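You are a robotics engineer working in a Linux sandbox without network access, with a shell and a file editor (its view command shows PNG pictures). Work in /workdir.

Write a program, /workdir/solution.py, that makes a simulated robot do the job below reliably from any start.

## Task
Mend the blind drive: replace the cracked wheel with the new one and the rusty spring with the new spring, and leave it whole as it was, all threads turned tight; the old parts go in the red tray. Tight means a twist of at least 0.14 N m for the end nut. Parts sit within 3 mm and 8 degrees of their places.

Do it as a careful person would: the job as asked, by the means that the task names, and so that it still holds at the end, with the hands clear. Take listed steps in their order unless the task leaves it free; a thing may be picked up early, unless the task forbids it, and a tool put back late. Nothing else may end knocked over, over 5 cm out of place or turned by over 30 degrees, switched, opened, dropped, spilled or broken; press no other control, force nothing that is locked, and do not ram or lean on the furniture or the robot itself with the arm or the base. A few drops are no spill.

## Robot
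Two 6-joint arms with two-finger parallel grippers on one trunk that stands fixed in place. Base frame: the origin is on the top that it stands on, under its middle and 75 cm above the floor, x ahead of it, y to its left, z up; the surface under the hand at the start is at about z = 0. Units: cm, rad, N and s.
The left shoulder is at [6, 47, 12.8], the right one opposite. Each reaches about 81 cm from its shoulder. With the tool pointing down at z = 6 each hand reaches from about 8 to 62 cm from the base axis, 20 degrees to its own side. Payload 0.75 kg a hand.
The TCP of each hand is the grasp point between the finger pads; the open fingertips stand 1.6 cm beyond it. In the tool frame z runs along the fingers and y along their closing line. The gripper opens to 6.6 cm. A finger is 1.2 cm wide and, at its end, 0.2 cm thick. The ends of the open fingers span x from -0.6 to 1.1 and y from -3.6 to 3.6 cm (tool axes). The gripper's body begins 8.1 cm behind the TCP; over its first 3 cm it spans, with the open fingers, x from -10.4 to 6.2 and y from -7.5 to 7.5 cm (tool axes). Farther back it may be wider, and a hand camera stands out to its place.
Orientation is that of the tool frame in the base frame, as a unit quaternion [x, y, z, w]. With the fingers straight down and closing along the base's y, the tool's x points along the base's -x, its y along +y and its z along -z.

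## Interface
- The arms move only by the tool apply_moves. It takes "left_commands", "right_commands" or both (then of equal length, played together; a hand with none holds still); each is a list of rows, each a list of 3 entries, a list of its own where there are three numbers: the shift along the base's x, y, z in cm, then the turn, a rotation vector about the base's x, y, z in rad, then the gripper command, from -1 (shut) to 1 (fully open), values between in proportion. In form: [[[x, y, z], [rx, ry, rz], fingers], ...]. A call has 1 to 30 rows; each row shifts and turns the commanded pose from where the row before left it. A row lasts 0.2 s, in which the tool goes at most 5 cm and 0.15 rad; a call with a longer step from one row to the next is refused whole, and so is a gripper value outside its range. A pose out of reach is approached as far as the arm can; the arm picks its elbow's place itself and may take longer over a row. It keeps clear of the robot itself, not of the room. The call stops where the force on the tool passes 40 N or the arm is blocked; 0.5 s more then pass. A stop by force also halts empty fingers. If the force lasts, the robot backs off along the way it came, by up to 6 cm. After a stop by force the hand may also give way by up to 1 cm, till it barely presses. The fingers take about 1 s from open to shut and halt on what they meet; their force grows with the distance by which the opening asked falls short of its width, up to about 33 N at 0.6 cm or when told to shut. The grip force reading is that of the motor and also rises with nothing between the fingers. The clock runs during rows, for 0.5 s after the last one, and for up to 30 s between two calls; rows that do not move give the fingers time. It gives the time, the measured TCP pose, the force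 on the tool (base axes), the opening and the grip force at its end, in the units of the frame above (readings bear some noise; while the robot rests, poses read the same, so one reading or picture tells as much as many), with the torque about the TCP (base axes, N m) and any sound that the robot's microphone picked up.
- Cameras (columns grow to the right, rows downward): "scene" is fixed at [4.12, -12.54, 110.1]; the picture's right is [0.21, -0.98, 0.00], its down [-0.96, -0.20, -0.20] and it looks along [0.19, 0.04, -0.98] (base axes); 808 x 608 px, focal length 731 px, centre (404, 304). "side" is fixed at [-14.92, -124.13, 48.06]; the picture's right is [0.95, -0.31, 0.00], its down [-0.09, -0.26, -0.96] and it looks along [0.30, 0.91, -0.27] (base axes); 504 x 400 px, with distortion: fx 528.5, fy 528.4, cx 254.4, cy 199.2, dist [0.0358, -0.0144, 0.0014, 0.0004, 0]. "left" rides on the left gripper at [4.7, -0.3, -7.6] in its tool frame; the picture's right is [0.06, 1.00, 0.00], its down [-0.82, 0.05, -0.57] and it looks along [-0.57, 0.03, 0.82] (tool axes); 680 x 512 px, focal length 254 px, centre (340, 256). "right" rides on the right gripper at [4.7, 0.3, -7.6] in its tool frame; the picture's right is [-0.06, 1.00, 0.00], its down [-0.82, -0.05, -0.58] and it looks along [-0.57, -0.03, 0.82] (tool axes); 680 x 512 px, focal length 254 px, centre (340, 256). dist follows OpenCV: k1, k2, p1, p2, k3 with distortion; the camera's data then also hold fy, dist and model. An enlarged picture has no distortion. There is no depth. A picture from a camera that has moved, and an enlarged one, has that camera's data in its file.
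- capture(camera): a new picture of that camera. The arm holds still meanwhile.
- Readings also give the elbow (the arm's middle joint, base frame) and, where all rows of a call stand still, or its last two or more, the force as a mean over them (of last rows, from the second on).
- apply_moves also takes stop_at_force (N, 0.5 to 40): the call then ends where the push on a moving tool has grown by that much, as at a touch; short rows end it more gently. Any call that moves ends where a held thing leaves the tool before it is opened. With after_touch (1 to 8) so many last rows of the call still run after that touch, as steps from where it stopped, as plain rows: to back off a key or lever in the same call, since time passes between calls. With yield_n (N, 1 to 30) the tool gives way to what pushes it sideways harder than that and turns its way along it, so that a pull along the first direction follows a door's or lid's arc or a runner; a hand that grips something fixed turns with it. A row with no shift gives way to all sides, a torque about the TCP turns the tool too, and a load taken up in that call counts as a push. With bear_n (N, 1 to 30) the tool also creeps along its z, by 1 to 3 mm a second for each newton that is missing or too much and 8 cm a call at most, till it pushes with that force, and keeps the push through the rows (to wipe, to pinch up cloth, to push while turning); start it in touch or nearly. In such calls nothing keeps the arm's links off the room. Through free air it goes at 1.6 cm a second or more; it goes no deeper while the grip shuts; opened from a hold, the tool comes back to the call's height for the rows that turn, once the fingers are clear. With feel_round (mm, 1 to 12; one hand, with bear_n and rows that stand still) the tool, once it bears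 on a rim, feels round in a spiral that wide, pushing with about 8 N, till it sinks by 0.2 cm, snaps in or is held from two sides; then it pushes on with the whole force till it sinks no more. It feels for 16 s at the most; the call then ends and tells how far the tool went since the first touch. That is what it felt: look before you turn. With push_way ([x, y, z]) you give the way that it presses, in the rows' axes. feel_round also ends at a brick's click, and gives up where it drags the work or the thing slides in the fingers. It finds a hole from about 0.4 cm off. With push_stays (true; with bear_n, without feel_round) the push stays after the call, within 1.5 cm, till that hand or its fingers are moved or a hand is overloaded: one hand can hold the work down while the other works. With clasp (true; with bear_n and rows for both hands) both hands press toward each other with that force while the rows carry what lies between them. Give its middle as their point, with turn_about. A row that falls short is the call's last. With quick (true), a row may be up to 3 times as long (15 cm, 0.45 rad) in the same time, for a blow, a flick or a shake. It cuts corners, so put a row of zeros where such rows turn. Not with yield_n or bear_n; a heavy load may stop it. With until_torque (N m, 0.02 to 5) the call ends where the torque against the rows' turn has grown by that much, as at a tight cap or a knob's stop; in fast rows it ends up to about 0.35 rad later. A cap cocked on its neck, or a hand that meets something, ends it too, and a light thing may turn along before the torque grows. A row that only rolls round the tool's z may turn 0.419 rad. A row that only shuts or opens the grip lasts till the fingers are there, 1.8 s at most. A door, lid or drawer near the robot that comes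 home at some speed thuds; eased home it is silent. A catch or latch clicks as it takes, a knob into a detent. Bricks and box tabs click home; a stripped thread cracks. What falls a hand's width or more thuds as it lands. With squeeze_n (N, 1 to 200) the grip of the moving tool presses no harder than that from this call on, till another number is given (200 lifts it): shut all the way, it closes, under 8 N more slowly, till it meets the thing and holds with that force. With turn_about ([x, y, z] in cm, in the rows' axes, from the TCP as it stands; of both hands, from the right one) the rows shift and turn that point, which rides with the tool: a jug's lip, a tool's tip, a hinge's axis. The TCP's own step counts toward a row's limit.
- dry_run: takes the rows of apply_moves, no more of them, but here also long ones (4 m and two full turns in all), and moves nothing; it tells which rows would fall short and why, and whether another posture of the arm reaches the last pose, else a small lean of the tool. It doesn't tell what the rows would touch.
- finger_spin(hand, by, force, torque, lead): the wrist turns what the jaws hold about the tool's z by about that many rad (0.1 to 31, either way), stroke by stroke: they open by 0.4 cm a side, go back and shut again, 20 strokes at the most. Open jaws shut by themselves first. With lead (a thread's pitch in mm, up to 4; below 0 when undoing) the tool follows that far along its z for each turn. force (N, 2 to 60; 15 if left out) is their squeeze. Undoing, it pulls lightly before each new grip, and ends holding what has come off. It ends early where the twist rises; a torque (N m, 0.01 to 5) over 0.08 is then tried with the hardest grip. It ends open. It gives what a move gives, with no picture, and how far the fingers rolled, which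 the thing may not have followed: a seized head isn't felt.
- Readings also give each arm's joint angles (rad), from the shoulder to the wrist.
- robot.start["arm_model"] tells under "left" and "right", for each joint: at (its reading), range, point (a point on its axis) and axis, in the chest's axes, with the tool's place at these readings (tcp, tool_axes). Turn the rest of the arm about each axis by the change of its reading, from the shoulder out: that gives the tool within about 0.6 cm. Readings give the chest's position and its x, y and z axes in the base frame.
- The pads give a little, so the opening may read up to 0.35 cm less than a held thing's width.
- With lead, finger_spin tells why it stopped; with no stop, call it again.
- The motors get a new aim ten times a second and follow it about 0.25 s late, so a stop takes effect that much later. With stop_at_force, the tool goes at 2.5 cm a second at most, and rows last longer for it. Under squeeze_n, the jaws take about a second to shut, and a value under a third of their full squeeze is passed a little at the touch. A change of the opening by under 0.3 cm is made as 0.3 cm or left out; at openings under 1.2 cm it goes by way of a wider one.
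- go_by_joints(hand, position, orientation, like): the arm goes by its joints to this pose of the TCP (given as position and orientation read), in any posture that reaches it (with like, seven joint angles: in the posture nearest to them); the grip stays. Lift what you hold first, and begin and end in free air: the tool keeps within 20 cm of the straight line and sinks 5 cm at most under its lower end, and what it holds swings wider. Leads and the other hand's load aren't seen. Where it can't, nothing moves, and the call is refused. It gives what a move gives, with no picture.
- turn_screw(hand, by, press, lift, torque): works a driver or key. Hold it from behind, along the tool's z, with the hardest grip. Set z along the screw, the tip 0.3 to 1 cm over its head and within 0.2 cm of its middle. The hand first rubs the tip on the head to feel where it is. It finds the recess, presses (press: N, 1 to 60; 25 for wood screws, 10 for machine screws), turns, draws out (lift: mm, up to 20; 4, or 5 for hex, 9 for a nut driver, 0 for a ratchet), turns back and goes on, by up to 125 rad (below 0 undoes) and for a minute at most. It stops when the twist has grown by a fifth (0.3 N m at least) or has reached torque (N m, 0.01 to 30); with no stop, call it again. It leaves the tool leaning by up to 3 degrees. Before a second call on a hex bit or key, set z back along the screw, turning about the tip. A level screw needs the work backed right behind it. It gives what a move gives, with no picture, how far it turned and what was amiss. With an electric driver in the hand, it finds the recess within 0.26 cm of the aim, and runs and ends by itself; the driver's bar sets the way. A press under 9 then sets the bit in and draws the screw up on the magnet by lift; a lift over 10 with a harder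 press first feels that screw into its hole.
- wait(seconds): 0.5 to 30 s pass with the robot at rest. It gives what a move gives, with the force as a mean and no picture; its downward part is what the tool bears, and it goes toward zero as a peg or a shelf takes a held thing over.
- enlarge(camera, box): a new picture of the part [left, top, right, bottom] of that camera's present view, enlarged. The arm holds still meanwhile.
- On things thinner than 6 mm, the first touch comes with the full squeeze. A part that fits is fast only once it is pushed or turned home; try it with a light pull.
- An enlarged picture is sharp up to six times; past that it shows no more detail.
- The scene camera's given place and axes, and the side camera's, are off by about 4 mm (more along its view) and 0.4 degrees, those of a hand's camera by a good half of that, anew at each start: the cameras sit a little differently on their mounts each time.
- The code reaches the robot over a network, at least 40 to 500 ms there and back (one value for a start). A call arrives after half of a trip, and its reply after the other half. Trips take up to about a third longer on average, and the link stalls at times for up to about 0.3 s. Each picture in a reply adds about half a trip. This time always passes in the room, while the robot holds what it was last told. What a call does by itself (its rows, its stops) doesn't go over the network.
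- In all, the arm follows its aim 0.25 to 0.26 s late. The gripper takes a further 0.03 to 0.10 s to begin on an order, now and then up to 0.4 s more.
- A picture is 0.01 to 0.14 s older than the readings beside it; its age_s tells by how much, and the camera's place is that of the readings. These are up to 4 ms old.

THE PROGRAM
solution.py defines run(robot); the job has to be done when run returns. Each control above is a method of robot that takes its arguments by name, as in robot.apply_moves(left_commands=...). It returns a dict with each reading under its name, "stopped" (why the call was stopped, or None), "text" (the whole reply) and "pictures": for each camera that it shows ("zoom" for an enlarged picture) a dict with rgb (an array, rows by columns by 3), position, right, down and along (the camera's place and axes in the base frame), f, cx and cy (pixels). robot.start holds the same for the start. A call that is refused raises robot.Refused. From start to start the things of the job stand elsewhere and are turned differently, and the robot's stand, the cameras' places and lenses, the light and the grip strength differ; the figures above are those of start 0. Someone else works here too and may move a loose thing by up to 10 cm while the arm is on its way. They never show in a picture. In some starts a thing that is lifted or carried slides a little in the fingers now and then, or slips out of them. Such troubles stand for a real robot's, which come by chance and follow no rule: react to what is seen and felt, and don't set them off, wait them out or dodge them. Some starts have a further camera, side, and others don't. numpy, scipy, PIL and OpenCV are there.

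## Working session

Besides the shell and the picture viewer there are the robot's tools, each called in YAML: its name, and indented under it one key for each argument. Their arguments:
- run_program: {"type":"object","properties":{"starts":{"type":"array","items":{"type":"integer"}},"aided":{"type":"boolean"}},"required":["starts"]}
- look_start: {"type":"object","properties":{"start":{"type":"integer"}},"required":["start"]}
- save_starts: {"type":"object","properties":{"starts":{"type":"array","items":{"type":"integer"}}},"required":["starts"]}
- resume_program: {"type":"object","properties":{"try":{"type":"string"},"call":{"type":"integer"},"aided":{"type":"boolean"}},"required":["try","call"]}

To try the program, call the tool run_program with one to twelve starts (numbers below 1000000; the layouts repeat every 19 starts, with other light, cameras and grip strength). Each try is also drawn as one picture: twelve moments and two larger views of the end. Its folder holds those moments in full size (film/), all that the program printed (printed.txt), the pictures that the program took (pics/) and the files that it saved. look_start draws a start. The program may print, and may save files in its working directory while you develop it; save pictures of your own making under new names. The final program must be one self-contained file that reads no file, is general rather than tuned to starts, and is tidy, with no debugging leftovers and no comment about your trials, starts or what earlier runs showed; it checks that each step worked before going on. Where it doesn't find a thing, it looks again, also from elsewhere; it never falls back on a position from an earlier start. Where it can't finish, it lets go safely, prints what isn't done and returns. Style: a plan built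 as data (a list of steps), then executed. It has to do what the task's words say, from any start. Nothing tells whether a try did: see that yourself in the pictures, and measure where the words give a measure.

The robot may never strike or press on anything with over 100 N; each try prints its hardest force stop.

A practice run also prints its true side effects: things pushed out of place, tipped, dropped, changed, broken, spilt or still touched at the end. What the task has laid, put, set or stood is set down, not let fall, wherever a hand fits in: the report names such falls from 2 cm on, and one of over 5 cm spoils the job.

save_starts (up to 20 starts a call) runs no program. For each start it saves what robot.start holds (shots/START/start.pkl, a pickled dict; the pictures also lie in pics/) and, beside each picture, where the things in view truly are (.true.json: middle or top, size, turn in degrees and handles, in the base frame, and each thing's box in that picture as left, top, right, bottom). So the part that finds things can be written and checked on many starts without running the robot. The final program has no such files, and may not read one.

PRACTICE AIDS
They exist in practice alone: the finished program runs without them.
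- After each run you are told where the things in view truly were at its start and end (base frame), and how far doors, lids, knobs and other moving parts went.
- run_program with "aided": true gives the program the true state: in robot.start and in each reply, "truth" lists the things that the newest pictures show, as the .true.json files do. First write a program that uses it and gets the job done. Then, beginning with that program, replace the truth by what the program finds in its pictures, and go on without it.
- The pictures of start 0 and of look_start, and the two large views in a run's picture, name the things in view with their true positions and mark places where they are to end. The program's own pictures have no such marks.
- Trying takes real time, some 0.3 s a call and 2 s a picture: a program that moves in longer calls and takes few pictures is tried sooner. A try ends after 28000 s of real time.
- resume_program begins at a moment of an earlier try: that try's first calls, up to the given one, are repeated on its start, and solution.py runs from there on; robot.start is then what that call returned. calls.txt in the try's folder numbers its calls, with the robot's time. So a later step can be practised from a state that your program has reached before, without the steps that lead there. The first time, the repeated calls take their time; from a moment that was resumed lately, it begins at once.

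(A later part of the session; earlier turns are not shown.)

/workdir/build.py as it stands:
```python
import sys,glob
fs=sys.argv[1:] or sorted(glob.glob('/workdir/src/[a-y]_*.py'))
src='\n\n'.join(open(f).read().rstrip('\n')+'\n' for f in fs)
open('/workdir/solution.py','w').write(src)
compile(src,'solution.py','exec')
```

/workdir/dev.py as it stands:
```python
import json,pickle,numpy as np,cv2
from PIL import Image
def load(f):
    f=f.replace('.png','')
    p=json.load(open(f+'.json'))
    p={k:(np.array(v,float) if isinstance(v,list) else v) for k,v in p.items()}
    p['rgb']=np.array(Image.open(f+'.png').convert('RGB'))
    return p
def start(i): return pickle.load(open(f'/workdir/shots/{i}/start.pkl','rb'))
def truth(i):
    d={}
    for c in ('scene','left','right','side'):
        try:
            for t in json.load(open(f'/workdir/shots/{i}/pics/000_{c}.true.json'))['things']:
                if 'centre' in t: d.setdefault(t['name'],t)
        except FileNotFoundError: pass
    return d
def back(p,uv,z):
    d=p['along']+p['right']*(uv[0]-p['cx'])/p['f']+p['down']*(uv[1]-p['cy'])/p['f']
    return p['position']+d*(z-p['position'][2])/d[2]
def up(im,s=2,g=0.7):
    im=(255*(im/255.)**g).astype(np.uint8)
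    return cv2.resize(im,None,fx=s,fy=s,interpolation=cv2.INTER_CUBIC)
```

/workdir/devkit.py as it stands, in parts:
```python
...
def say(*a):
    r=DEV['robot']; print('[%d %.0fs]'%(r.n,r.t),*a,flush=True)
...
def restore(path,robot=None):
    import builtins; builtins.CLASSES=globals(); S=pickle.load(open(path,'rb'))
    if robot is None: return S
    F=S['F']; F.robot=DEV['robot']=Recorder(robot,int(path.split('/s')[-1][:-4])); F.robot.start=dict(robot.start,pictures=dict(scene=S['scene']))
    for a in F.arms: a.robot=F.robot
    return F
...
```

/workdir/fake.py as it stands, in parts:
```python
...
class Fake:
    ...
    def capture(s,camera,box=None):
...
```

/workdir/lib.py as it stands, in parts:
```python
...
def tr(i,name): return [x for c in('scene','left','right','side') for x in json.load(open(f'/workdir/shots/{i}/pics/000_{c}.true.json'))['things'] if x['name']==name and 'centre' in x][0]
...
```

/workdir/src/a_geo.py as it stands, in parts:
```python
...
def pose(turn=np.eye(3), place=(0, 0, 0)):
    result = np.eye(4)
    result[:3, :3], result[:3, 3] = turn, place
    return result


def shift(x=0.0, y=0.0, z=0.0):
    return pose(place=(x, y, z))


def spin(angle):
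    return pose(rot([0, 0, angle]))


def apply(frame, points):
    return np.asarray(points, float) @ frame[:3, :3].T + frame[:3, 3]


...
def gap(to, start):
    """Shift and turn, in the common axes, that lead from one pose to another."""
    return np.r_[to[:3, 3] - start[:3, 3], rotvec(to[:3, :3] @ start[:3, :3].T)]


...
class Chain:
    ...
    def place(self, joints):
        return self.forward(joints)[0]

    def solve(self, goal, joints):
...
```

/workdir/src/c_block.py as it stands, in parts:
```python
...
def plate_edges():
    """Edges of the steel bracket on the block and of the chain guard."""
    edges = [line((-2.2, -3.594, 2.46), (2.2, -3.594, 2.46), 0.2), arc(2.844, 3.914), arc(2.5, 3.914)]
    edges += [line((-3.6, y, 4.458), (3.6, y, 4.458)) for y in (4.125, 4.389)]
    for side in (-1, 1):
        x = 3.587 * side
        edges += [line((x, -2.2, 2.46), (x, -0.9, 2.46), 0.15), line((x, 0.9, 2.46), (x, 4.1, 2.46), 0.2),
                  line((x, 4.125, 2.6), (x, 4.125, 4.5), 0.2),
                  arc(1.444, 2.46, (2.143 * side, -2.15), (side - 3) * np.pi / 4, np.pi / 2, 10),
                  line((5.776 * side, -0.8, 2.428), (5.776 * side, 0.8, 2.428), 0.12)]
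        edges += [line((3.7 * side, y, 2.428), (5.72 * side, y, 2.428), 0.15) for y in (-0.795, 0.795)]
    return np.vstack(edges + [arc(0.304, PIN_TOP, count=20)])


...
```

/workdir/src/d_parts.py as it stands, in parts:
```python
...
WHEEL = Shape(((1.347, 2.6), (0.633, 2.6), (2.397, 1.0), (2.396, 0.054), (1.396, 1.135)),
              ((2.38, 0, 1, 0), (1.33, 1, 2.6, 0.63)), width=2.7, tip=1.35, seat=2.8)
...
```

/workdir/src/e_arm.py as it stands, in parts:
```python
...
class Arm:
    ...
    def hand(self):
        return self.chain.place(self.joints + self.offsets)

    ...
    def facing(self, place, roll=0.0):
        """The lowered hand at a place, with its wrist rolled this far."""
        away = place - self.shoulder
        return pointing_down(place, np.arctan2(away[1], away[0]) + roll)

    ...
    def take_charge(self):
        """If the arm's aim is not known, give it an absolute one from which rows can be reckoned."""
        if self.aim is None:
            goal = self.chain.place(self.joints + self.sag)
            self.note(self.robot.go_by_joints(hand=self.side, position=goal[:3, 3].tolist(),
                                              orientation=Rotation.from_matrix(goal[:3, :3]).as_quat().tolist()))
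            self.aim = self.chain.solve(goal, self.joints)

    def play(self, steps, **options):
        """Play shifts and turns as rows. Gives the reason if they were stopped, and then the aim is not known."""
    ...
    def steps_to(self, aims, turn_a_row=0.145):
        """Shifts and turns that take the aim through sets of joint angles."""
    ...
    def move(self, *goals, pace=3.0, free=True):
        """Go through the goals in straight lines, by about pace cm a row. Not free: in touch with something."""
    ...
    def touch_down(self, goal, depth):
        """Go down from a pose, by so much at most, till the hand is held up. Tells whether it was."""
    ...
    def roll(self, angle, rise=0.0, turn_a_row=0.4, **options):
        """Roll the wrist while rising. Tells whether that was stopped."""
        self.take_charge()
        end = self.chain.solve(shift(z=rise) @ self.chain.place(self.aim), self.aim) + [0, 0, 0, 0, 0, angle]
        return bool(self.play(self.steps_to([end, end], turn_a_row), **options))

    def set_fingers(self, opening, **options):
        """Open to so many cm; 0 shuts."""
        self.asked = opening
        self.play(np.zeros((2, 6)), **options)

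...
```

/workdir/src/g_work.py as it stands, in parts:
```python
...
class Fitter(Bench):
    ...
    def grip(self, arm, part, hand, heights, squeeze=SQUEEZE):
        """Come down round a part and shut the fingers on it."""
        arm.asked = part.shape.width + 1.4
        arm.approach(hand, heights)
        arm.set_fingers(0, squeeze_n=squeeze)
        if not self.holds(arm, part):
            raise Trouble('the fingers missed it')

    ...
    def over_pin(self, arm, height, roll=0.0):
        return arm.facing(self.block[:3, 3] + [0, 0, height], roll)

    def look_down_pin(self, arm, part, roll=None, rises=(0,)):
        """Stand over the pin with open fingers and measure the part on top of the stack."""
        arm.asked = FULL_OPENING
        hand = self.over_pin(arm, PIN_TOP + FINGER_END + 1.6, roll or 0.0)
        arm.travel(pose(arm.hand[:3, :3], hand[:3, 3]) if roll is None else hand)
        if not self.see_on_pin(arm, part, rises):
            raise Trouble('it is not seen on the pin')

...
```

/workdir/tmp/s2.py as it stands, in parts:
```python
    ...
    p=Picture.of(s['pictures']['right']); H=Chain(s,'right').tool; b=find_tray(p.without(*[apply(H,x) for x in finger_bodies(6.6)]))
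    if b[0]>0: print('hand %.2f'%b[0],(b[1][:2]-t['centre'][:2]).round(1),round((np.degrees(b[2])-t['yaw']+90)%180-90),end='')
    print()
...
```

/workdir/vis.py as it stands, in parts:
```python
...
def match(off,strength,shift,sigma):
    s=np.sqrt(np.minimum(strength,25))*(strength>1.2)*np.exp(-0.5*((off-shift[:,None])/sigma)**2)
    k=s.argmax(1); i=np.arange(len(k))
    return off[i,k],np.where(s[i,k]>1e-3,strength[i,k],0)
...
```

View /workdir/tmp/a.png

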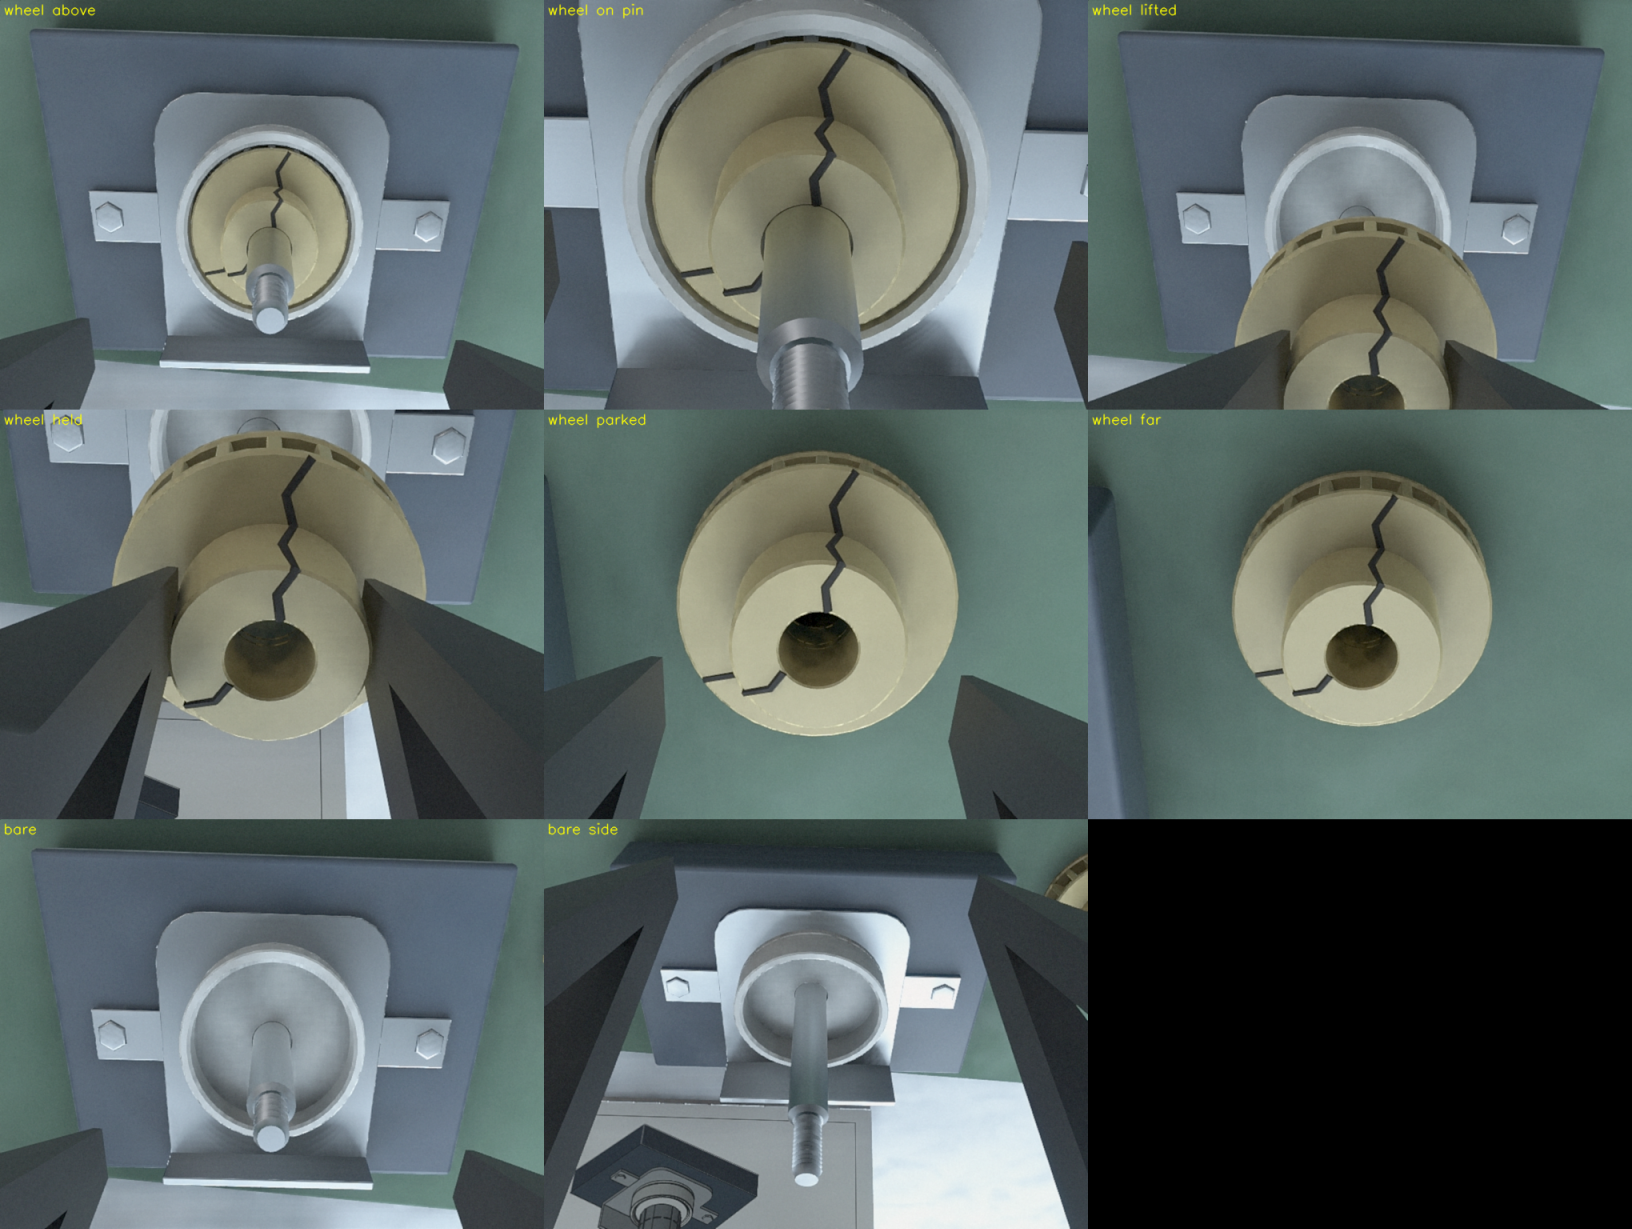

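View /workdir/runs/010_start0/film.png

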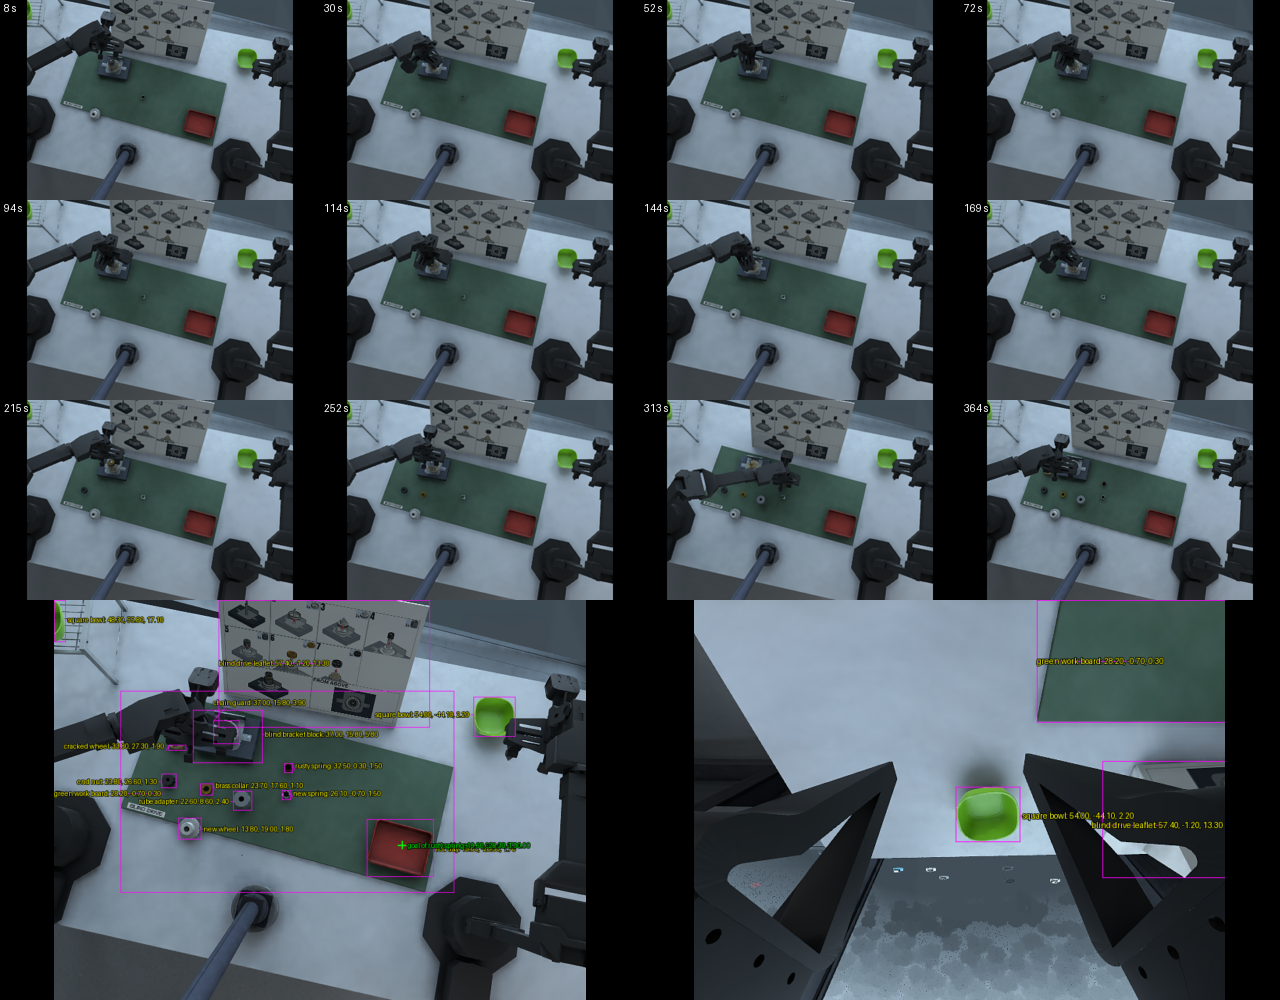

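```bash
cd /workdir && grep -n "=====\|touch" runs/011_start4/trace.txt | cut -c1-150 | sed -n '1,200p' | grep -v "nut" | sed -n '8,70p'; python3 - <<'E'
import pickle,numpy as np
np.set_printoptions(suppress=True,linewidth=200,precision=3)
def log(run):
    f=open(f'/workdir/runs/{run}/log.pkl','rb'); out=[]
    while 1:
        try: x=pickle.load(f)
        except EOFError: break
        if isinstance(x,list): out+=x
        else: out.append(x)
    return out
L=log('011_start4')
import re
seen=set()
for n,name,k,r in L:
    for l in r['text'].split('\n'):
        if not re.match(r'(time_s|left_|right_|chest)',l): 
            key=re.sub(r'[-\d.]+','#',l)[:80]
            if key not in seen: seen.add(key); print(n,l[:200])
for n,name,k,r in L:
    if 167<=n<=176: print(n,np.array([x[0] for x in k['right_commands']]).sum(0),len(k['right_commands']),r['right_position'],r['right_wrist_force'],r['right_wrist_torque'],r['right_opening'],r['right_gripper_force'])
L=log('010_start0')
print(type(L[0]),len(L))
E
grep -n "" runs/010_start0/calls.txt | sed -n '255,280p' | cut -c1-200
```

```text
66:[61] r move [25.56 -6.54 11.68] touch miss [ 0.  -0.  -0.6  0.   0.  -0.2] F [-1. -0. -8.] open 2.75
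68:[63] r move [25.52 -6.59 12.03] touch miss [-0.5 -1.3 -3.  -0.3  0.2  0. ] F [ -0.  -0. -12.] open 2.75
69:[64] r move [25.52 -6.59 11.7 ] touch miss [-0.6 -1.4  0.3 -0.2  0.3  0. ] F [ 2.  2. -0.] open 2.75
77:[71] r move [25.45 -6.81 11.87] touch miss [-0.3 -0.6 -0.7 -0.1  0.1 -0. ] F [-1.  1. -8.] open 2.72
79:[73] r move [25.37 -6.87 12.36] touch miss [-0.5 -0.5 -0.  -0.2  0.2  0.1] F [ 1.  1. -3.] open 2.7
80:[74] r move [25.49 -6.71 16.5 ] touch miss [ 0.5 -1.5 -2.3 -0.7  0.2 -0.1] F [ 0.  1. -2.] open 2.7
87:[80] r move [ 39.7  -24.7    2.65] touch miss [-0.5  0.3 -0.1  0.3 -0.  -0. ] F [ 0. -1.  1.] open 2.7
88:[81] r move [ 39.7  -24.7    2.35] touch miss [-1.1 -0.1  0.4  0.1  0.3 -0. ] F [-3. -2.  1.] open 2.7
89:[82] r move [ 39.7  -24.7    2.05] touch miss [-0.3  0.4  3.2  0.1 -0.1 -0.1] F [-0.  0.  9.] open 2.7
90:[83] r move [ 39.7  -24.7    1.75] touch miss [-0.1  0.6  6.   0.1 -0.2  0.1] F [-2. -0. 15.] open 2.7
95:[88] ===== brass collar pin -> table
104:[96] r move [25.44 -6.89 10.95] touch miss [ 0.1 -1.2 -2.5 -0.4  0.2  0.1] F [ 0.  1. -2.] open 2.45
105:[97] r move [25.44 -6.89 12.95] touch miss [-0.2 -0.4 -1.  -0.2  0.  -0.1] F [ 1. -0. -2.] open 2.45
106:[98] r move [25.44 -6.89 16.5 ] touch miss [-0.1 -1.1 -2.5 -0.3  0.  -0. ] F [ 0.  0. -4.] open 2.45
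109:[99] ===== brass collar hand -> table
113:[103] r move [ 33.51 -38.8    2.45] touch miss [-0.4 -0.2  0.1 -0.1  0.   0.1] F [ 1. -0.  1.] open 2.45
114:[104] r move [ 33.51 -38.8    2.15] touch miss [-0.2  0.2 -0.5  0.1 -0.1  0.1] F [0. 1. 1.] open 2.45
115:[105] r move [ 33.51 -38.8    1.85] touch miss [-0.3 -1.2 -0.7 -0.1 -0.1 -0.3] F [1. 0. 2.] open 2.45
116:[106] r move [ 33.51 -38.8    1.55] touch miss [ 0.4 -0.2 -0.2  0.1 -0.  -0. ] F [ 0. -1.  3.] open 2.45
117:[107] r move [ 33.51 -38.8    1.25] touch miss [ 1.   0.1  2.1  0.  -0.5 -0.2] F [-0. -2. 12.] open 2.45
118:[108] r move [ 33.51 -38.8    0.95] touch miss [ 1.   0.2  4.9  0.1 -0.5 -0.2] F [-3. -0. 21.] open 2.45
123:[113] ===== tube adapter pin -> table
132:[121] r move [25.44 -6.92  9.18] touch miss [-1.2 -0.4 -1.8 -0.2  0.3  0.1] F [-0. -0. -4.] open 3.44
133:[122] r move [25.44 -6.92 11.18] touch miss [-0.6 -0.6 -1.3 -0.4  0.3  0. ] F [-1. -0. -3.] open 3.44
134:[123] r move [25.44 -6.92 13.18] touch miss [-0.3 -0.  -1.9 -0.3  0.4 -0.3] F [ 0.  1. -2.] open 3.44
135:[124] r move [25.44 -6.92 16.5 ] touch miss [ 0.   0.8 -1.6 -0.2  0.2  0. ] F [-0.  0. -3.] open 3.44
138:[125] ===== tube adapter hand -> table
142:[129] r move [ 42.65 -43.16   4.16] touch miss [ 1.1  0.1 -1.  -0.1  0.1  0.1] F [ 1. -1.  0.] open 3.42
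143:[130] r move [ 42.65 -43.16   3.86] touch miss [ 1.5 -0.3  0.5 -0.2 -0.2 -0.4] F [1. 0. 1.] open 3.42
144:[131] r move [ 42.65 -43.16   3.56] touch miss [ 0.7  0.1  0.   0.2 -0.   0.2] F [ 1. -0.  1.] open 3.42
145:[132] r move [ 42.65 -43.16   3.26] touch miss [-0.5 -0.3 -0.2 -0.2  0.   0.1] F [2. 0. 3.] open 3.42
146:[133] r move [ 42.65 -43.16   2.96] touch miss [-0.2 -0.3  2.7  0.1 -0.1  0.1] F [-2.  1.  9.] open 3.42
147:[134] r move [ 42.65 -43.16   2.66] touch miss [ 1.3 -0.1  5.5 -0.2 -0.6 -0.1] F [-3. -1. 14.] open 3.42
152:[139] ===== rusty spring pin -> tray
161:[147] r move [25.44 -6.93  8.87] touch miss [-0.7 -0.3 -1.2 -0.5  0.1  0.1] F [-3.  0. -4.] open 1.67
162:[148] r move [25.44 -6.93 10.87] touch miss [-0.6 -0.1 -0.6 -0.4  0.1  0.1] F [ 0.  0. -4.] open 1.67
163:[149] r move [25.44 -6.93 12.87] touch miss [-0.4 -0.1 -1.4 -0.4  0.1  0. ] F [ 0.  0. -3.] open 1.67
164:[150] r move [25.44 -6.93 16.5 ] touch miss [ 0.1 -0.  -1.1 -0.2 -0.  -0.1] F [ 0.  1. -2.] open 1.67
167:[151] ===== rusty spring hand -> tray
172:[156] r move [ 24.48 -21.54   3.08] touch miss [ 1.2  0.2 -0.2  0.1 -0.2 -0. ] F [0. 1. 2.] open 1.67
173:[157] r move [ 24.48 -21.54   2.78] touch miss [ 1.3  0.6  1.3  0.3 -0.3 -0.2] F [ 1. -0.  5.] open 1.67
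174:[158] r move [ 24.48 -21.54   2.48] touch miss [ 1.1  2.1  2.5  0.5 -0.4 -0.3] F [ 0. -0.  8.] open 1.67
175:[159] r move [ 24.48 -21.54   2.18] touch miss [ 1.5  2.8  4.8  0.9 -0.6 -0.1] F [-1. -0. 13.] open 1.67
180:[164] ===== cracked wheel pin -> tray
189:[172] r move [25.45 -6.93  7.35] touch miss [-1.5 -0.5 -4.2 -0.4  0.4  0.2] F [ 0.  2. -3.] open 2.66
190:[173] r move [25.45 -6.93  9.35] touch miss [-1.  -0.5 -4.  -0.4  0.3 -0.2] F [-0.  1. -2.] open 2.66
191:[174] r move [25.45 -6.93 11.35] touch miss [-0.8 -0.5 -5.2 -0.8  0.4 -0.1] F [-1.  1. -3.] open 2.66
192:[175] r move [25.45 -6.93 13.35] touch miss [-0.6 -0.2 -3.1 -0.6  0.2 -0. ] F [-0.  0. -3.] open 2.64
193:[176] r move [25.45 -6.93 16.5 ] touch miss [-0.4 -0.8 -4.3 -0.6  0.1 -0. ] F [-0. -0. -3.] open 2.64
196:[177] ===== cracked wheel hand -> tray
201:[182] r move [ 24.22 -27.12   4.08] touch miss [-0.5  0.1  0.4  0.  -0.1  0.1] F [-1.  0.  6.] open 2.64
202:[183] r move [ 24.22 -27.12   3.78] touch miss [ 0.4  1.   3.2  0.2 -0.3  0.1] F [-1. -2. 14.] open 2.64
203:[184] r move [ 24.22 -27.12   3.48] touch miss [ 1.   1.7  4.7  0.4 -0.4  0. ] F [-1. -2. 18.] open 2.64
208:[189] ===== new wheel unknown -> pin
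215:[196] ===== new wheel table -> pin
224:[204] ===== new wheel hand -> pin
228:[207] ===== new wheel hand -> pin
232:[211] ===== new wheel hand -> pin
236:[215] ===== new wheel hand -> pin
240:[219] ===== new wheel hand -> pin
244:[223] ===== new wheel hand -> pin
2 left joints allow a turn about the tool's z of: [2.967, -2.967]
4 right joints allow a turn about the tool's z of: [2.967, -2.967]
5 taken
9 2.23 times; it has an f, cx and cy of its own
206 left hand out of reach, approached as far as the arm can: row 19 (row 19: the arm would meet the robot's body; short by 1.2 cm and 0.052 rad)
167 [ 0.195 -0.323 -5.452] 10 [25.53, -7.67, 8.81] [-0.2, 0.9, 1.1] [-0.02, 0.04, -0.05] 4.16 0.1
168 [ 0.192  0.078 -1.176] 3 [25.72, -7.49, 7.63] [-0.2, -0.2, 2.3] [-0.04, 0.07, 0.02] 4.16 0.0
169 [ 0.028 -0.059 -0.702] 3 [25.77, -7.62, 6.96] [-1.6, 0.3, 1.7] [-0.02, 0.04, 0.01] 4.16 0.1
170 [-0.356  0.203 -0.32 ] 2 [25.78, -7.63, 6.7] [0.9, 0.5, 0.9] [-0.03, 0.02, 0.02] 4.16 0.0
171 [0. 0. 0.] 2 [25.61, -7.57, 6.6] [1.4, 2.2, 6.9] [-0.06, 0.1, 0.03] 2.66 18.7
172 [0.492 0.237 2.165] 3 [25.61, -7.63, 7.19] [0.4, 1.6, -3.4] [0.06, -0.1, -0.01] 2.66 18.4
173 [ 0.028 -0.091  2.008] 5 [25.65, -7.64, 9.21] [-0.5, 0.8, -2.3] [0.04, 0.07, 0.01] 2.66 18.2
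174 [-0.035 -0.06   2.007] 5 [25.66, -7.65, 11.1] [-1.1, 1.1, -2.8] [0.06, 0.02, -0.05] 2.66 18.1
175 [-0.103 -0.026  2.006] 6 [25.67, -7.64, 13.31] [-0.1, 0.3, -2.6] [0.0, 0.0, -0.09] 2.64 17.9
176 [-0.085 -0.083  3.151] 7 [25.67, -7.72, 16.34] [-0.5, -0.4, -3.2] [0.05, -0.03, 0.0] 2.64 18.1
<class 'tuple'> 138
255:255 330.6 s apply_moves
256:256 332.3 s apply_moves
257:257 333.5 s apply_moves
258:258 334.8 s apply_moves
259:259 336.4 s apply_moves
260:260 338.1 s apply_moves
261:261 339.9 s apply_moves
262:262 340.9 s apply_moves
263:263 341.0 s enlarge
264:264 341.4 s enlarge
265:265 344.5 s apply_moves
266:266 345.9 s apply_moves
267:267 347.2 s apply_moves
268:268 348.2 s apply_moves
269:269 349.5 s apply_moves
270:270 350.8 s apply_moves
271:271 352.6 s apply_moves
272:272 352.8 s enlarge
273:273 354.4 s apply_moves
274:274 355.8 s apply_moves
275:275 355.9 s enlarge
276:276 357.7 s apply_moves
277:277 359.8 s apply_moves
278:278 360.0 s enlarge
279:279 360.3 s enlarge
280:280 362.0 s apply_moves
```

```bash
cd /workdir && python3 - <<'E'
from lib import *
s=start(0)
for h in('left','right'): print(h,s['arm_model'][h]['range'])
for i in range(19):
    out=[]
    for n in('blind bracket block','new wheel','new spring','red tray'):
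        try: c=np.array(tr(i,n)['centre'])
        except IndexError: out.append('-'); continue
        o=[]
        for sy in(47,-47):
            d=c[:2]-[6,sy]; o.append('%2.0f@%.2f'%(norm(d),-np.sign(sy)*np.arctan2(d[1],d[0])))
        out.append('(%2.0f,%3.0f) L%s R%s'%(c[0],c[1],*o))
    print('%2d'%i,' | '.join(out))
E
cat ex4.py | head -70
```

```text
left [[-3.05433, 3.05433], [-1.81514, 1.22173], [0.0, 0.0], [0.03491, 3.10669], [-3.05433, 3.05433], [-1.8326, 2.19911], [-3.05433, 3.05433]]
right [[-3.05433, 3.05433], [-1.81514, 1.22173], [0.0, 0.0], [0.03491, 3.10669], [-3.05433, 3.05433], [-1.8326, 2.19911], [-3.05433, 3.05433]]
 0 (37, 16) L44@0.79 R70@1.11 | (14, 19) L29@1.30 R66@1.45 | (26, -1) L52@1.17 R51@1.16 | (20,-28) L77@1.39 R23@0.94
 1 (33,  9) L47@0.95 R62@1.12 | (27, 41) L21@0.28 R90@1.34 | (30, 20) L37@0.85 R71@1.22 | (27,-12) L62@1.23 R41@1.05
 2 (36, 12) L46@0.87 R66@1.10 | (24, 36) L21@0.52 R85@1.35 | (37, 26) L38@0.60 R79@1.17 | (24,-17) L67@1.29 R35@1.02
 3 (25, -4) L54@1.21 R47@1.15 | (11, 22) L26@1.39 R69@1.50 | (29, 20) L35@0.87 R71@1.24 | (20,-27) L75@1.38 R25@0.96
 4 (26, -6) L57@1.22 R45@1.12 | (24, 24) L29@0.89 R73@1.32 | (31, 23) L35@0.76 R74@1.22 | (24,-24) L74@1.32 R29@0.89
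 5 (28, -4) L55@1.17 R48@1.11 | (24, 21) L31@0.97 R70@1.31 | (30, 19) L37@0.86 R70@1.22 | (22,-31) L79@1.36 R23@0.78
 6 (31,  7) L47@1.01 R59@1.13 | (24, 29) L26@0.78 R78@1.34 | (36, 26) L37@0.61 R79@1.18 | (28,-24) L74@1.28 R32@0.82
 7 (34, 10) L47@0.93 R63@1.11 | (12, 28) L20@1.29 R75@1.50 | (34, 29) L33@0.57 R81@1.22 | (25,-19) L69@1.30 R34@0.98
 8 (28,  6) L47@1.08 R57@1.17 | (23, 31) L23@0.76 R80@1.36 | (37, 26) L37@0.59 R80@1.17 | (27,-20) L70@1.26 R34@0.90
 9 (37,  5) L52@0.93 R61@1.03 | (18, 25) L25@1.09 R73@1.41 | (34, 26) L35@0.64 R78@1.20 | (25,-22) L72@1.30 R32@0.92
10 (24, -9) L59@1.26 R42@1.13 | (16, 21) L28@1.20 R69@1.43 | (35, 18) L41@0.77 R72@1.15 | (23,-28) L77@1.35 R26@0.83
11 (38,  9) L50@0.87 R65@1.05 | (18, 21) L29@1.14 R69@1.39 | (34, 20) L39@0.76 R73@1.17 | (28,-23) L73@1.27 R32@0.84
12 (30, -4) L57@1.13 R49@1.05 | (18, 25) L25@1.08 R73@1.41 | (36, 25) L37@0.63 R78@1.18 | (24,-24) L74@1.33 R29@0.90
13 (28,  2) L50@1.11 R54@1.14 | (14, 24) L25@1.23 R71@1.45 | (35, 19) L40@0.76 R73@1.16 | (19,-24) L72@1.39 R27@1.08
14 (29,  0) L52@1.11 R53@1.11 | (15, 21) L28@1.24 R68@1.44 | (36, 18) L42@0.78 R71@1.14 | (23,-28) L76@1.35 R26@0.85
15 (33,  4) L50@1.01 R58@1.09 | (19, 26) L25@1.02 R74@1.39 | (28, 21) L34@0.86 R72@1.26 | (19,-26) L74@1.39 R25@1.00
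16 (37, 16) L44@0.79 R70@1.11 | (24, 24) L29@0.90 R73@1.32 | (33,  6) L49@0.99 R59@1.10 | (18,-28) L75@1.42 R23@1.04
17 (27,  8) L44@1.08 R59@1.21 | (22, 25) L27@0.96 R73@1.35 | (32, 26) L33@0.68 R78@1.23 | (27,-24) L74@1.28 R31@0.83
18 (28,  4) L48@1.09 R56@1.16 | (18, 27) L23@1.04 R75@1.42 | (38,  9) L50@0.87 R65@1.05 | (26,-20) L70@1.28 R33@0.93
def run(robot):
    robot=Recorder(robot,145)
    S=restore('/workdir/runs/009_start0/s145.pkl'); a,C=S['a'],S['C']; a.robot=robot
    a.send([a.aim]*2,[-1,-1])
    tubes=[(1.85,4,7.7),(1.5,7.7,8.7)]
    def see(tag,reach=1.5):
        pic=a.look(apply(C.block,BLOCK_CORNERS)); G=inv(a.camera)@C.block
        fit=pic.lock(block_outline(tubes),G,reach,(2,2,2,.1,.1,.1),11,np.radians([-3,0,3]),(.97,1,1.03))
        if fit.support>.55: C.update(a,fit)
        print(tag,'%.2f'%fit.support,step_between(G@shift(z=10),fit.pose@shift(z=10))*[10,10,10,57,57,57]); keep(tag,a,pic,block=C.block)
    def close(tag,T,r,h):
        pic=a.look(apply(T,[(x,y,z) for x in(-r,r) for y in(-r,r) for z in(0,h)]),6); keep(tag,a,pic,block=C.block,part=T)
    def over(z,yaw=0): return pointing_down(C.block[:3,3]+[0,0,z],yaw)
    def go(*G,**k):
        a.move(*G,**k); print('  go',gap(a.hand,G[-1])*[10,10,10,57,57,57])
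    parts=[('nut',9.4,1.4,1.45,.1,(23,27)),('collar',7.7,.9,1.3,.2,(23,18)),('adapter',4.2,3.5,1.8,2.0,(22,9)),('spring',5.4,1.8,.9,.5,(32,1)),('wheel',2.8,2.6,2.4,1.35,(33,28))]
    for name,z0,h,r,tip,spot in parts:
        zt=z0+tip+FINGER_END; yaw=yaw_of(a.hand)
        if name!='nut':
            go(over(17),over(14)); C.doubt_block(.2,.01); see(name+' above')
            go(over(zt+2.2),pace=1.5); close(name+' on pin',C.block@shift(z=z0),r,h)
            a.set_fingers(2*(1.3 if name=='wheel' else r)+1.2); go(over(zt+1),pace=.6); go(over(zt+.3),pace=.6); go(over(zt),pace=.6); a.set_fingers(0,squeeze_n=20); yaw=0
        print(name,'opening',a.opening); held=inv(a.hand)@C.block@shift(z=z0)
        save(robot,a=a,C=C)
        z=zt
        while z<zt+PIN_TOP-z0+.5:
            z+=1.0 if z<zt+1.5 else 2.0; go(over(z,yaw),pace=.8,free=False)
        tubes={'nut':tubes,'collar':tubes[:1],'adapter':[(1.3,3.8,5.4),(.9,5.4,7.2)],'spring':[(1.3,3.8,5.4)],'wheel':[]}[name]
        go(over(z+1,0)); C.doubt_block(.2,.01); see(name+' lifted'); close(name+' held',a.hand@held,r,h)
        zs=MAT+tip+FINGER_END
        go(pointing_down([*spot,a.hand[2,3]],0),pointing_down([*spot,zs+2],0)); go(pointing_down([*spot,zs+.6],0),pace=.7)
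        for dz in(.1,-.2,-.5): go(pointing_down([*spot,zs+dz],0),pace=.5,free=False)
        T=a.hand@held; print(' set at',T[:3,3]); a.set_fingers(a.opening+1.2)
        go(pointing_down([*spot,zs+3],0),pace=1); close(name+' parked',T,r+.3,h)
        a.set_fingers(6.6); go(pointing_down([spot[0]-3,spot[1],zs+7],0)); close(name+' far',T,r+.5,h)
        go(pointing_down([*spot,17],0))
    go(over(14)); see('bare'); close('pin',C.block@shift(z=7),1,3.3)
    go(pointing_down(C.block[:3,3]+[-7,0,9],0)); close('pin side',C.block@shift(z=7),1,3.3); see('bare side')
    go(pointing_down(C.block[:3,3]+[-7,0,15],0))
    save(robot,a=a,C=C)
```

```bash
cd /workdir && cat > ex6.py <<'E'
def things(x):
    if isinstance(x,dict):
        if 'name' in x and 'centre' in x: yield x
        else:
            for v in x.values(): yield from things(v)
    elif isinstance(x,(list,tuple)):
        for v in x: yield from things(v)
def run(robot):
    F=restore('/workdir/runs/011_start4/s164.pkl',robot); robot=F.robot; L,a=F.arms; w=F.parts['cracked wheel']
    def truth(tag):
        r=robot.capture(camera=a.side); T={t['name']:t for t in things(r.get('truth'))}
        say(tag,[(n[:7],T[n]['centre'],T[n]['yaw'],T[n]['tilt']) for n in('chain guard','cracked wheel') if n in T],'hand %.2f'%a.hand[2,3],robot.last['right_wrist_force'])
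        return 'chain guard' in T and T['chain guard']['centre'][2]>4.25
    def rows(n,dz,dr=0,**k):
        a.take_charge(); z=a.chain.place(a.aim)[:3,2]
        end=a.chain.solve(shift(z=n*dz)@a.chain.place(a.aim),a.aim)+[0,0,0,0,0,n*dr]
        a.play(a.steps_to(list(np.linspace(a.aim,end,n+1)[1:]),.4),**k)
    F.look_down_pin(a,w,0.0)
    for k,mode in enumerate(['fast','slow','fast','twist','slow','fast']):
        try:
            F.grip(a,w,F.over_pin(a,2.8+WHEEL.hold),(2.2,1,.3,0) if k==0 else (.3,0,0)); low=a.hand
            if k==0: truth('gripped')
            up=F.over_pin(a,2.8+WHEEL.hold+1)
            if mode=='slow': rows(60,.03)
            if mode=='twist': rows(20,.09,.05)
            a.move(pose(a.hand[:3,:3],up[:3,3]),pace=.8,free=False); a.move(pose(a.hand[:3,:3],up[:3,3]+[0,0,.5]),pace=.8,free=False)
            if truth(mode+' lifted'):
                h=a.hand
                def side():
                    for d in((.5,0),(-.5,0),(0,.5),(0,-.5),(0,0)): a.move(shift(*d)@h,free=False)
                def jerk(): a.play([np.r_[0,0,z,0,0,0] for z in(3,0,-3,0,3,0,-3,0)])
                for name,do in(('roll',lambda:a.roll(1.0)),('jerk',jerk),('side',side)):
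                    do()
                    if not truth('  after '+name): break
            a.touch_down(pose(a.hand[:3,:3],F.over_pin(a,2.9+WHEEL.hold)[:3,3]),.3); a.set_fingers(4.1); truth('put back')
        except Exception as e: say('error',repr(e)); a.set_fingers(4.1)
    here=L.chain.place(L.aim)
    def dry(tag,poses):
        P=[here]+poses; r=robot.dry_run(left_commands=[[g[:3].tolist(),g[3:].tolist(),1] for g in[gap(b,c) for b,c in zip(P[1:],P)]]); print(tag,r['text'][:260].replace('\n',' '))
    def polar(r,az,z,roll=0): return L.facing(apply(shift(*L.shoulder[:2],z)@spin(-az),(r,0,0)),roll)
    for z in(2.5,16.5):
        for r in(16,20,26,32,40,50,55):
            try: dry('r %d z %d az=1.0+.025*(row-1)'%(r,z),[polar(r,1+.025*k,z) for k in range(28)])
            except Exception as e: print('error',repr(e))
        for roll in(0,1.5,-1.5,2.8):
            try: dry('inward z %d roll %.1f r=27-row'%(z,roll),[polar(26-k,.6,z,roll) for k in range(22)])
            except Exception as e: print('error',repr(e))
E
python3 build.py src/[a-y]_*.py devkit.py ex6.py
```

```text
(no output)
```

resume_program:
  try: "011_start4"
  call: 164
  aided: true

```text
start 4: the program ran to its end; ended at 478 s after 123 calls; force stops 0; side effects: none; picture: runs/012_start4/film.png
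truly, at the start (base frame, cm): blind bracket block middle [25.7, -6.5, 5.8], turned -108.0 degrees; chain guard middle [25.7, -6.5, 3.9], turned -108.0 degrees; new wheel middle [24.4, 24.1, 1.9], turned -180.0 degrees; new spring middle [31.4, 22.8, 1.5], turned -137.0 degrees; tube adapter middle [25.7, -6.5, 6.5], turned -108.0 degrees; brass collar middle [25.7, -6.5, 8.7], turned -108.0 degrees; end nut middle [25.7, -6.5, 10.0], turned -108.0 degrees; cracked wheel middle [25.7, -6.5, 4.7], turned -108.0 degrees; red tray top [24.1, -24.5, 1.0], turned -93.0 degrees; green work board middle [32.6, 3.1, 0.3], turned -93.0 degrees; red tray middle [24.1, -24.5, 1.7], turned -93.0 degrees; blind drive leaflet middle [61.4, 9.5, 13.3], turned -91.0 degrees; square bowl middle [55.6, -43.4, 2.2], turned -99.0 degrees
truly, at the end (base frame, cm): blind bracket block middle [25.5, -7.0, 5.8], turned -108.0 degrees; chain guard middle [25.5, -7.0, 3.9], turned 11.0 degrees; new wheel middle [24.4, 24.0, 1.9], turned -180.0 degrees; new spring middle [31.4, 22.8, 1.5], turned -137.0 degrees; tube adapter middle [42.6, -43.6, 1.8], turned -176.0 degrees; brass collar middle [33.4, -39.0, 0.5], turned -147.0 degrees; end nut middle [39.5, -25.1, 1.3], turned 144.0 degrees; cracked wheel middle [25.5, -7.0, 4.7], turned 73.0 degrees; red tray top [24.2, -24.4, 1.0], turned -93.0 degrees; green work board middle [32.6, 3.1, 0.3], turned -93.0 degrees; red tray middle [24.2, -24.4, 1.7], turned -93.0 degrees; square bowl middle [51.3, 59.7, 17.1], turned -72.0 degrees; square bowl middle [49.5, 72.6, 17.2], turned -90.0 degrees; wire rack middle [55.6, 67.4, 8.6], turned -84.0 degrees; blind drive leaflet middle [61.4, 9.5, 13.3], turned -91.0 degrees; red towel middle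 [6.6, 74.0, 2.1], its own corners [[9.6, 79.1, 0.1], [11.0, 67.7, 0.1], [6.4, 70.2, 3.7], [3.9, 84.6, 0.1]], 27% lying open
 the robot's body; short by 1.0 cm and 0.0 rad; no clear posture reaches the last pose from here)
r 16 z 16 az=1.0+.025*(row-1) left hand would fall short: row 16, 17, 18, 19, 20, 21, 22, 23, 24, 25, 26, 27, 28 (row 16: the arm would meet the robot's body; short by 0.6 cm and 0.035 rad; no clear posture reaches the last pose from here; it does with the tool turned by [0.052, 0.524, 0.0
r 20 z 16 az=1.0+.025*(row-1) left hand would fall short: row 16, 17, 18, 19, 20, 21, 22, 23, 24, 25, 26, 27, 28 (row 16: the arm would meet the robot's body; short by 0.7 cm and 0.035 rad; no clear posture reaches the last pose from here; it does with the tool turned by [0.052, 0.524, 0.0
r 26 z 16 az=1.0+.025*(row-1) left hand would fall short: row 16, 17, 18, 19, 20, 21, 22, 23, 24, 25, 26, 27, 28 (row 16: the arm would meet the robot's body; short by 1.0 cm and 0.035 rad; no clear posture reaches the last pose from here; it does with the tool turned by [0.052, 0.524, 0.0
r 32 z 16 az=1.0+.025*(row-1) left hand would fall short: row 15, 16, 17, 18, 19, 20, 21, 22, 23, 24, 25, 26, 27, 28 (row 15: the arm would meet the robot's body; short by 0.3 cm and 0.017 rad; no clear posture reaches the last pose from here)
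r 40 z 16 az=1.0+.025*(row-1) left hand would fall short: row 15, 16, 17, 18, 19, 20, 21, 22, 23, 24, 25, 26, 27, 28 (row 15: the arm would meet the robot's body; short by 0.5 cm and 0.017 rad; no clear posture reaches the last pose from here)
r 50 z 16 az=1.0+.025*(row-1) left hand would fall short: row 6, 7, 8, 9, 10, 11, 12, 13, 14, 15, 16, 17, 18, 19, 20, 21, 22, 23, 24, 25, 26, 27, 28 (row 6: the arm would meet the other arm; short by 0.8 cm and 0.017 rad; no clear posture reaches the last pose from here)
r 55 z 16 az=1.0+.025*(row-1) left hand would fall short: row 2, 3, 4, 5, 6, 7, 8, 9, 10, 11, 12, 13, 14, 15, 16, 17, 18, 19, 20, 21, 22, 23, 24, 25, 26, 27, 28 (row 2: the arm would meet the other arm; short by 0.9 cm and 0.017 rad; no clear posture reaches the last pose from here)
inward z 16 roll 0.0 r=27-row every row is in reach
inward z 16 roll 1.5 r=27-row left hand would fall short: row 22 (row 22: the arm would meet the robot's body; short by 0.4 cm and 0.0 rad; no clear posture reaches the last pose from here)
inward z 16 roll -1.5 r=27-row left hand would fall short: row 22 (row 22: the arm would meet the robot's body; short by 0.5 cm and 0.0 rad; no clear posture reaches the last pose from here)
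inward z 16 roll 2.8 r=27-row every row is in reach
```

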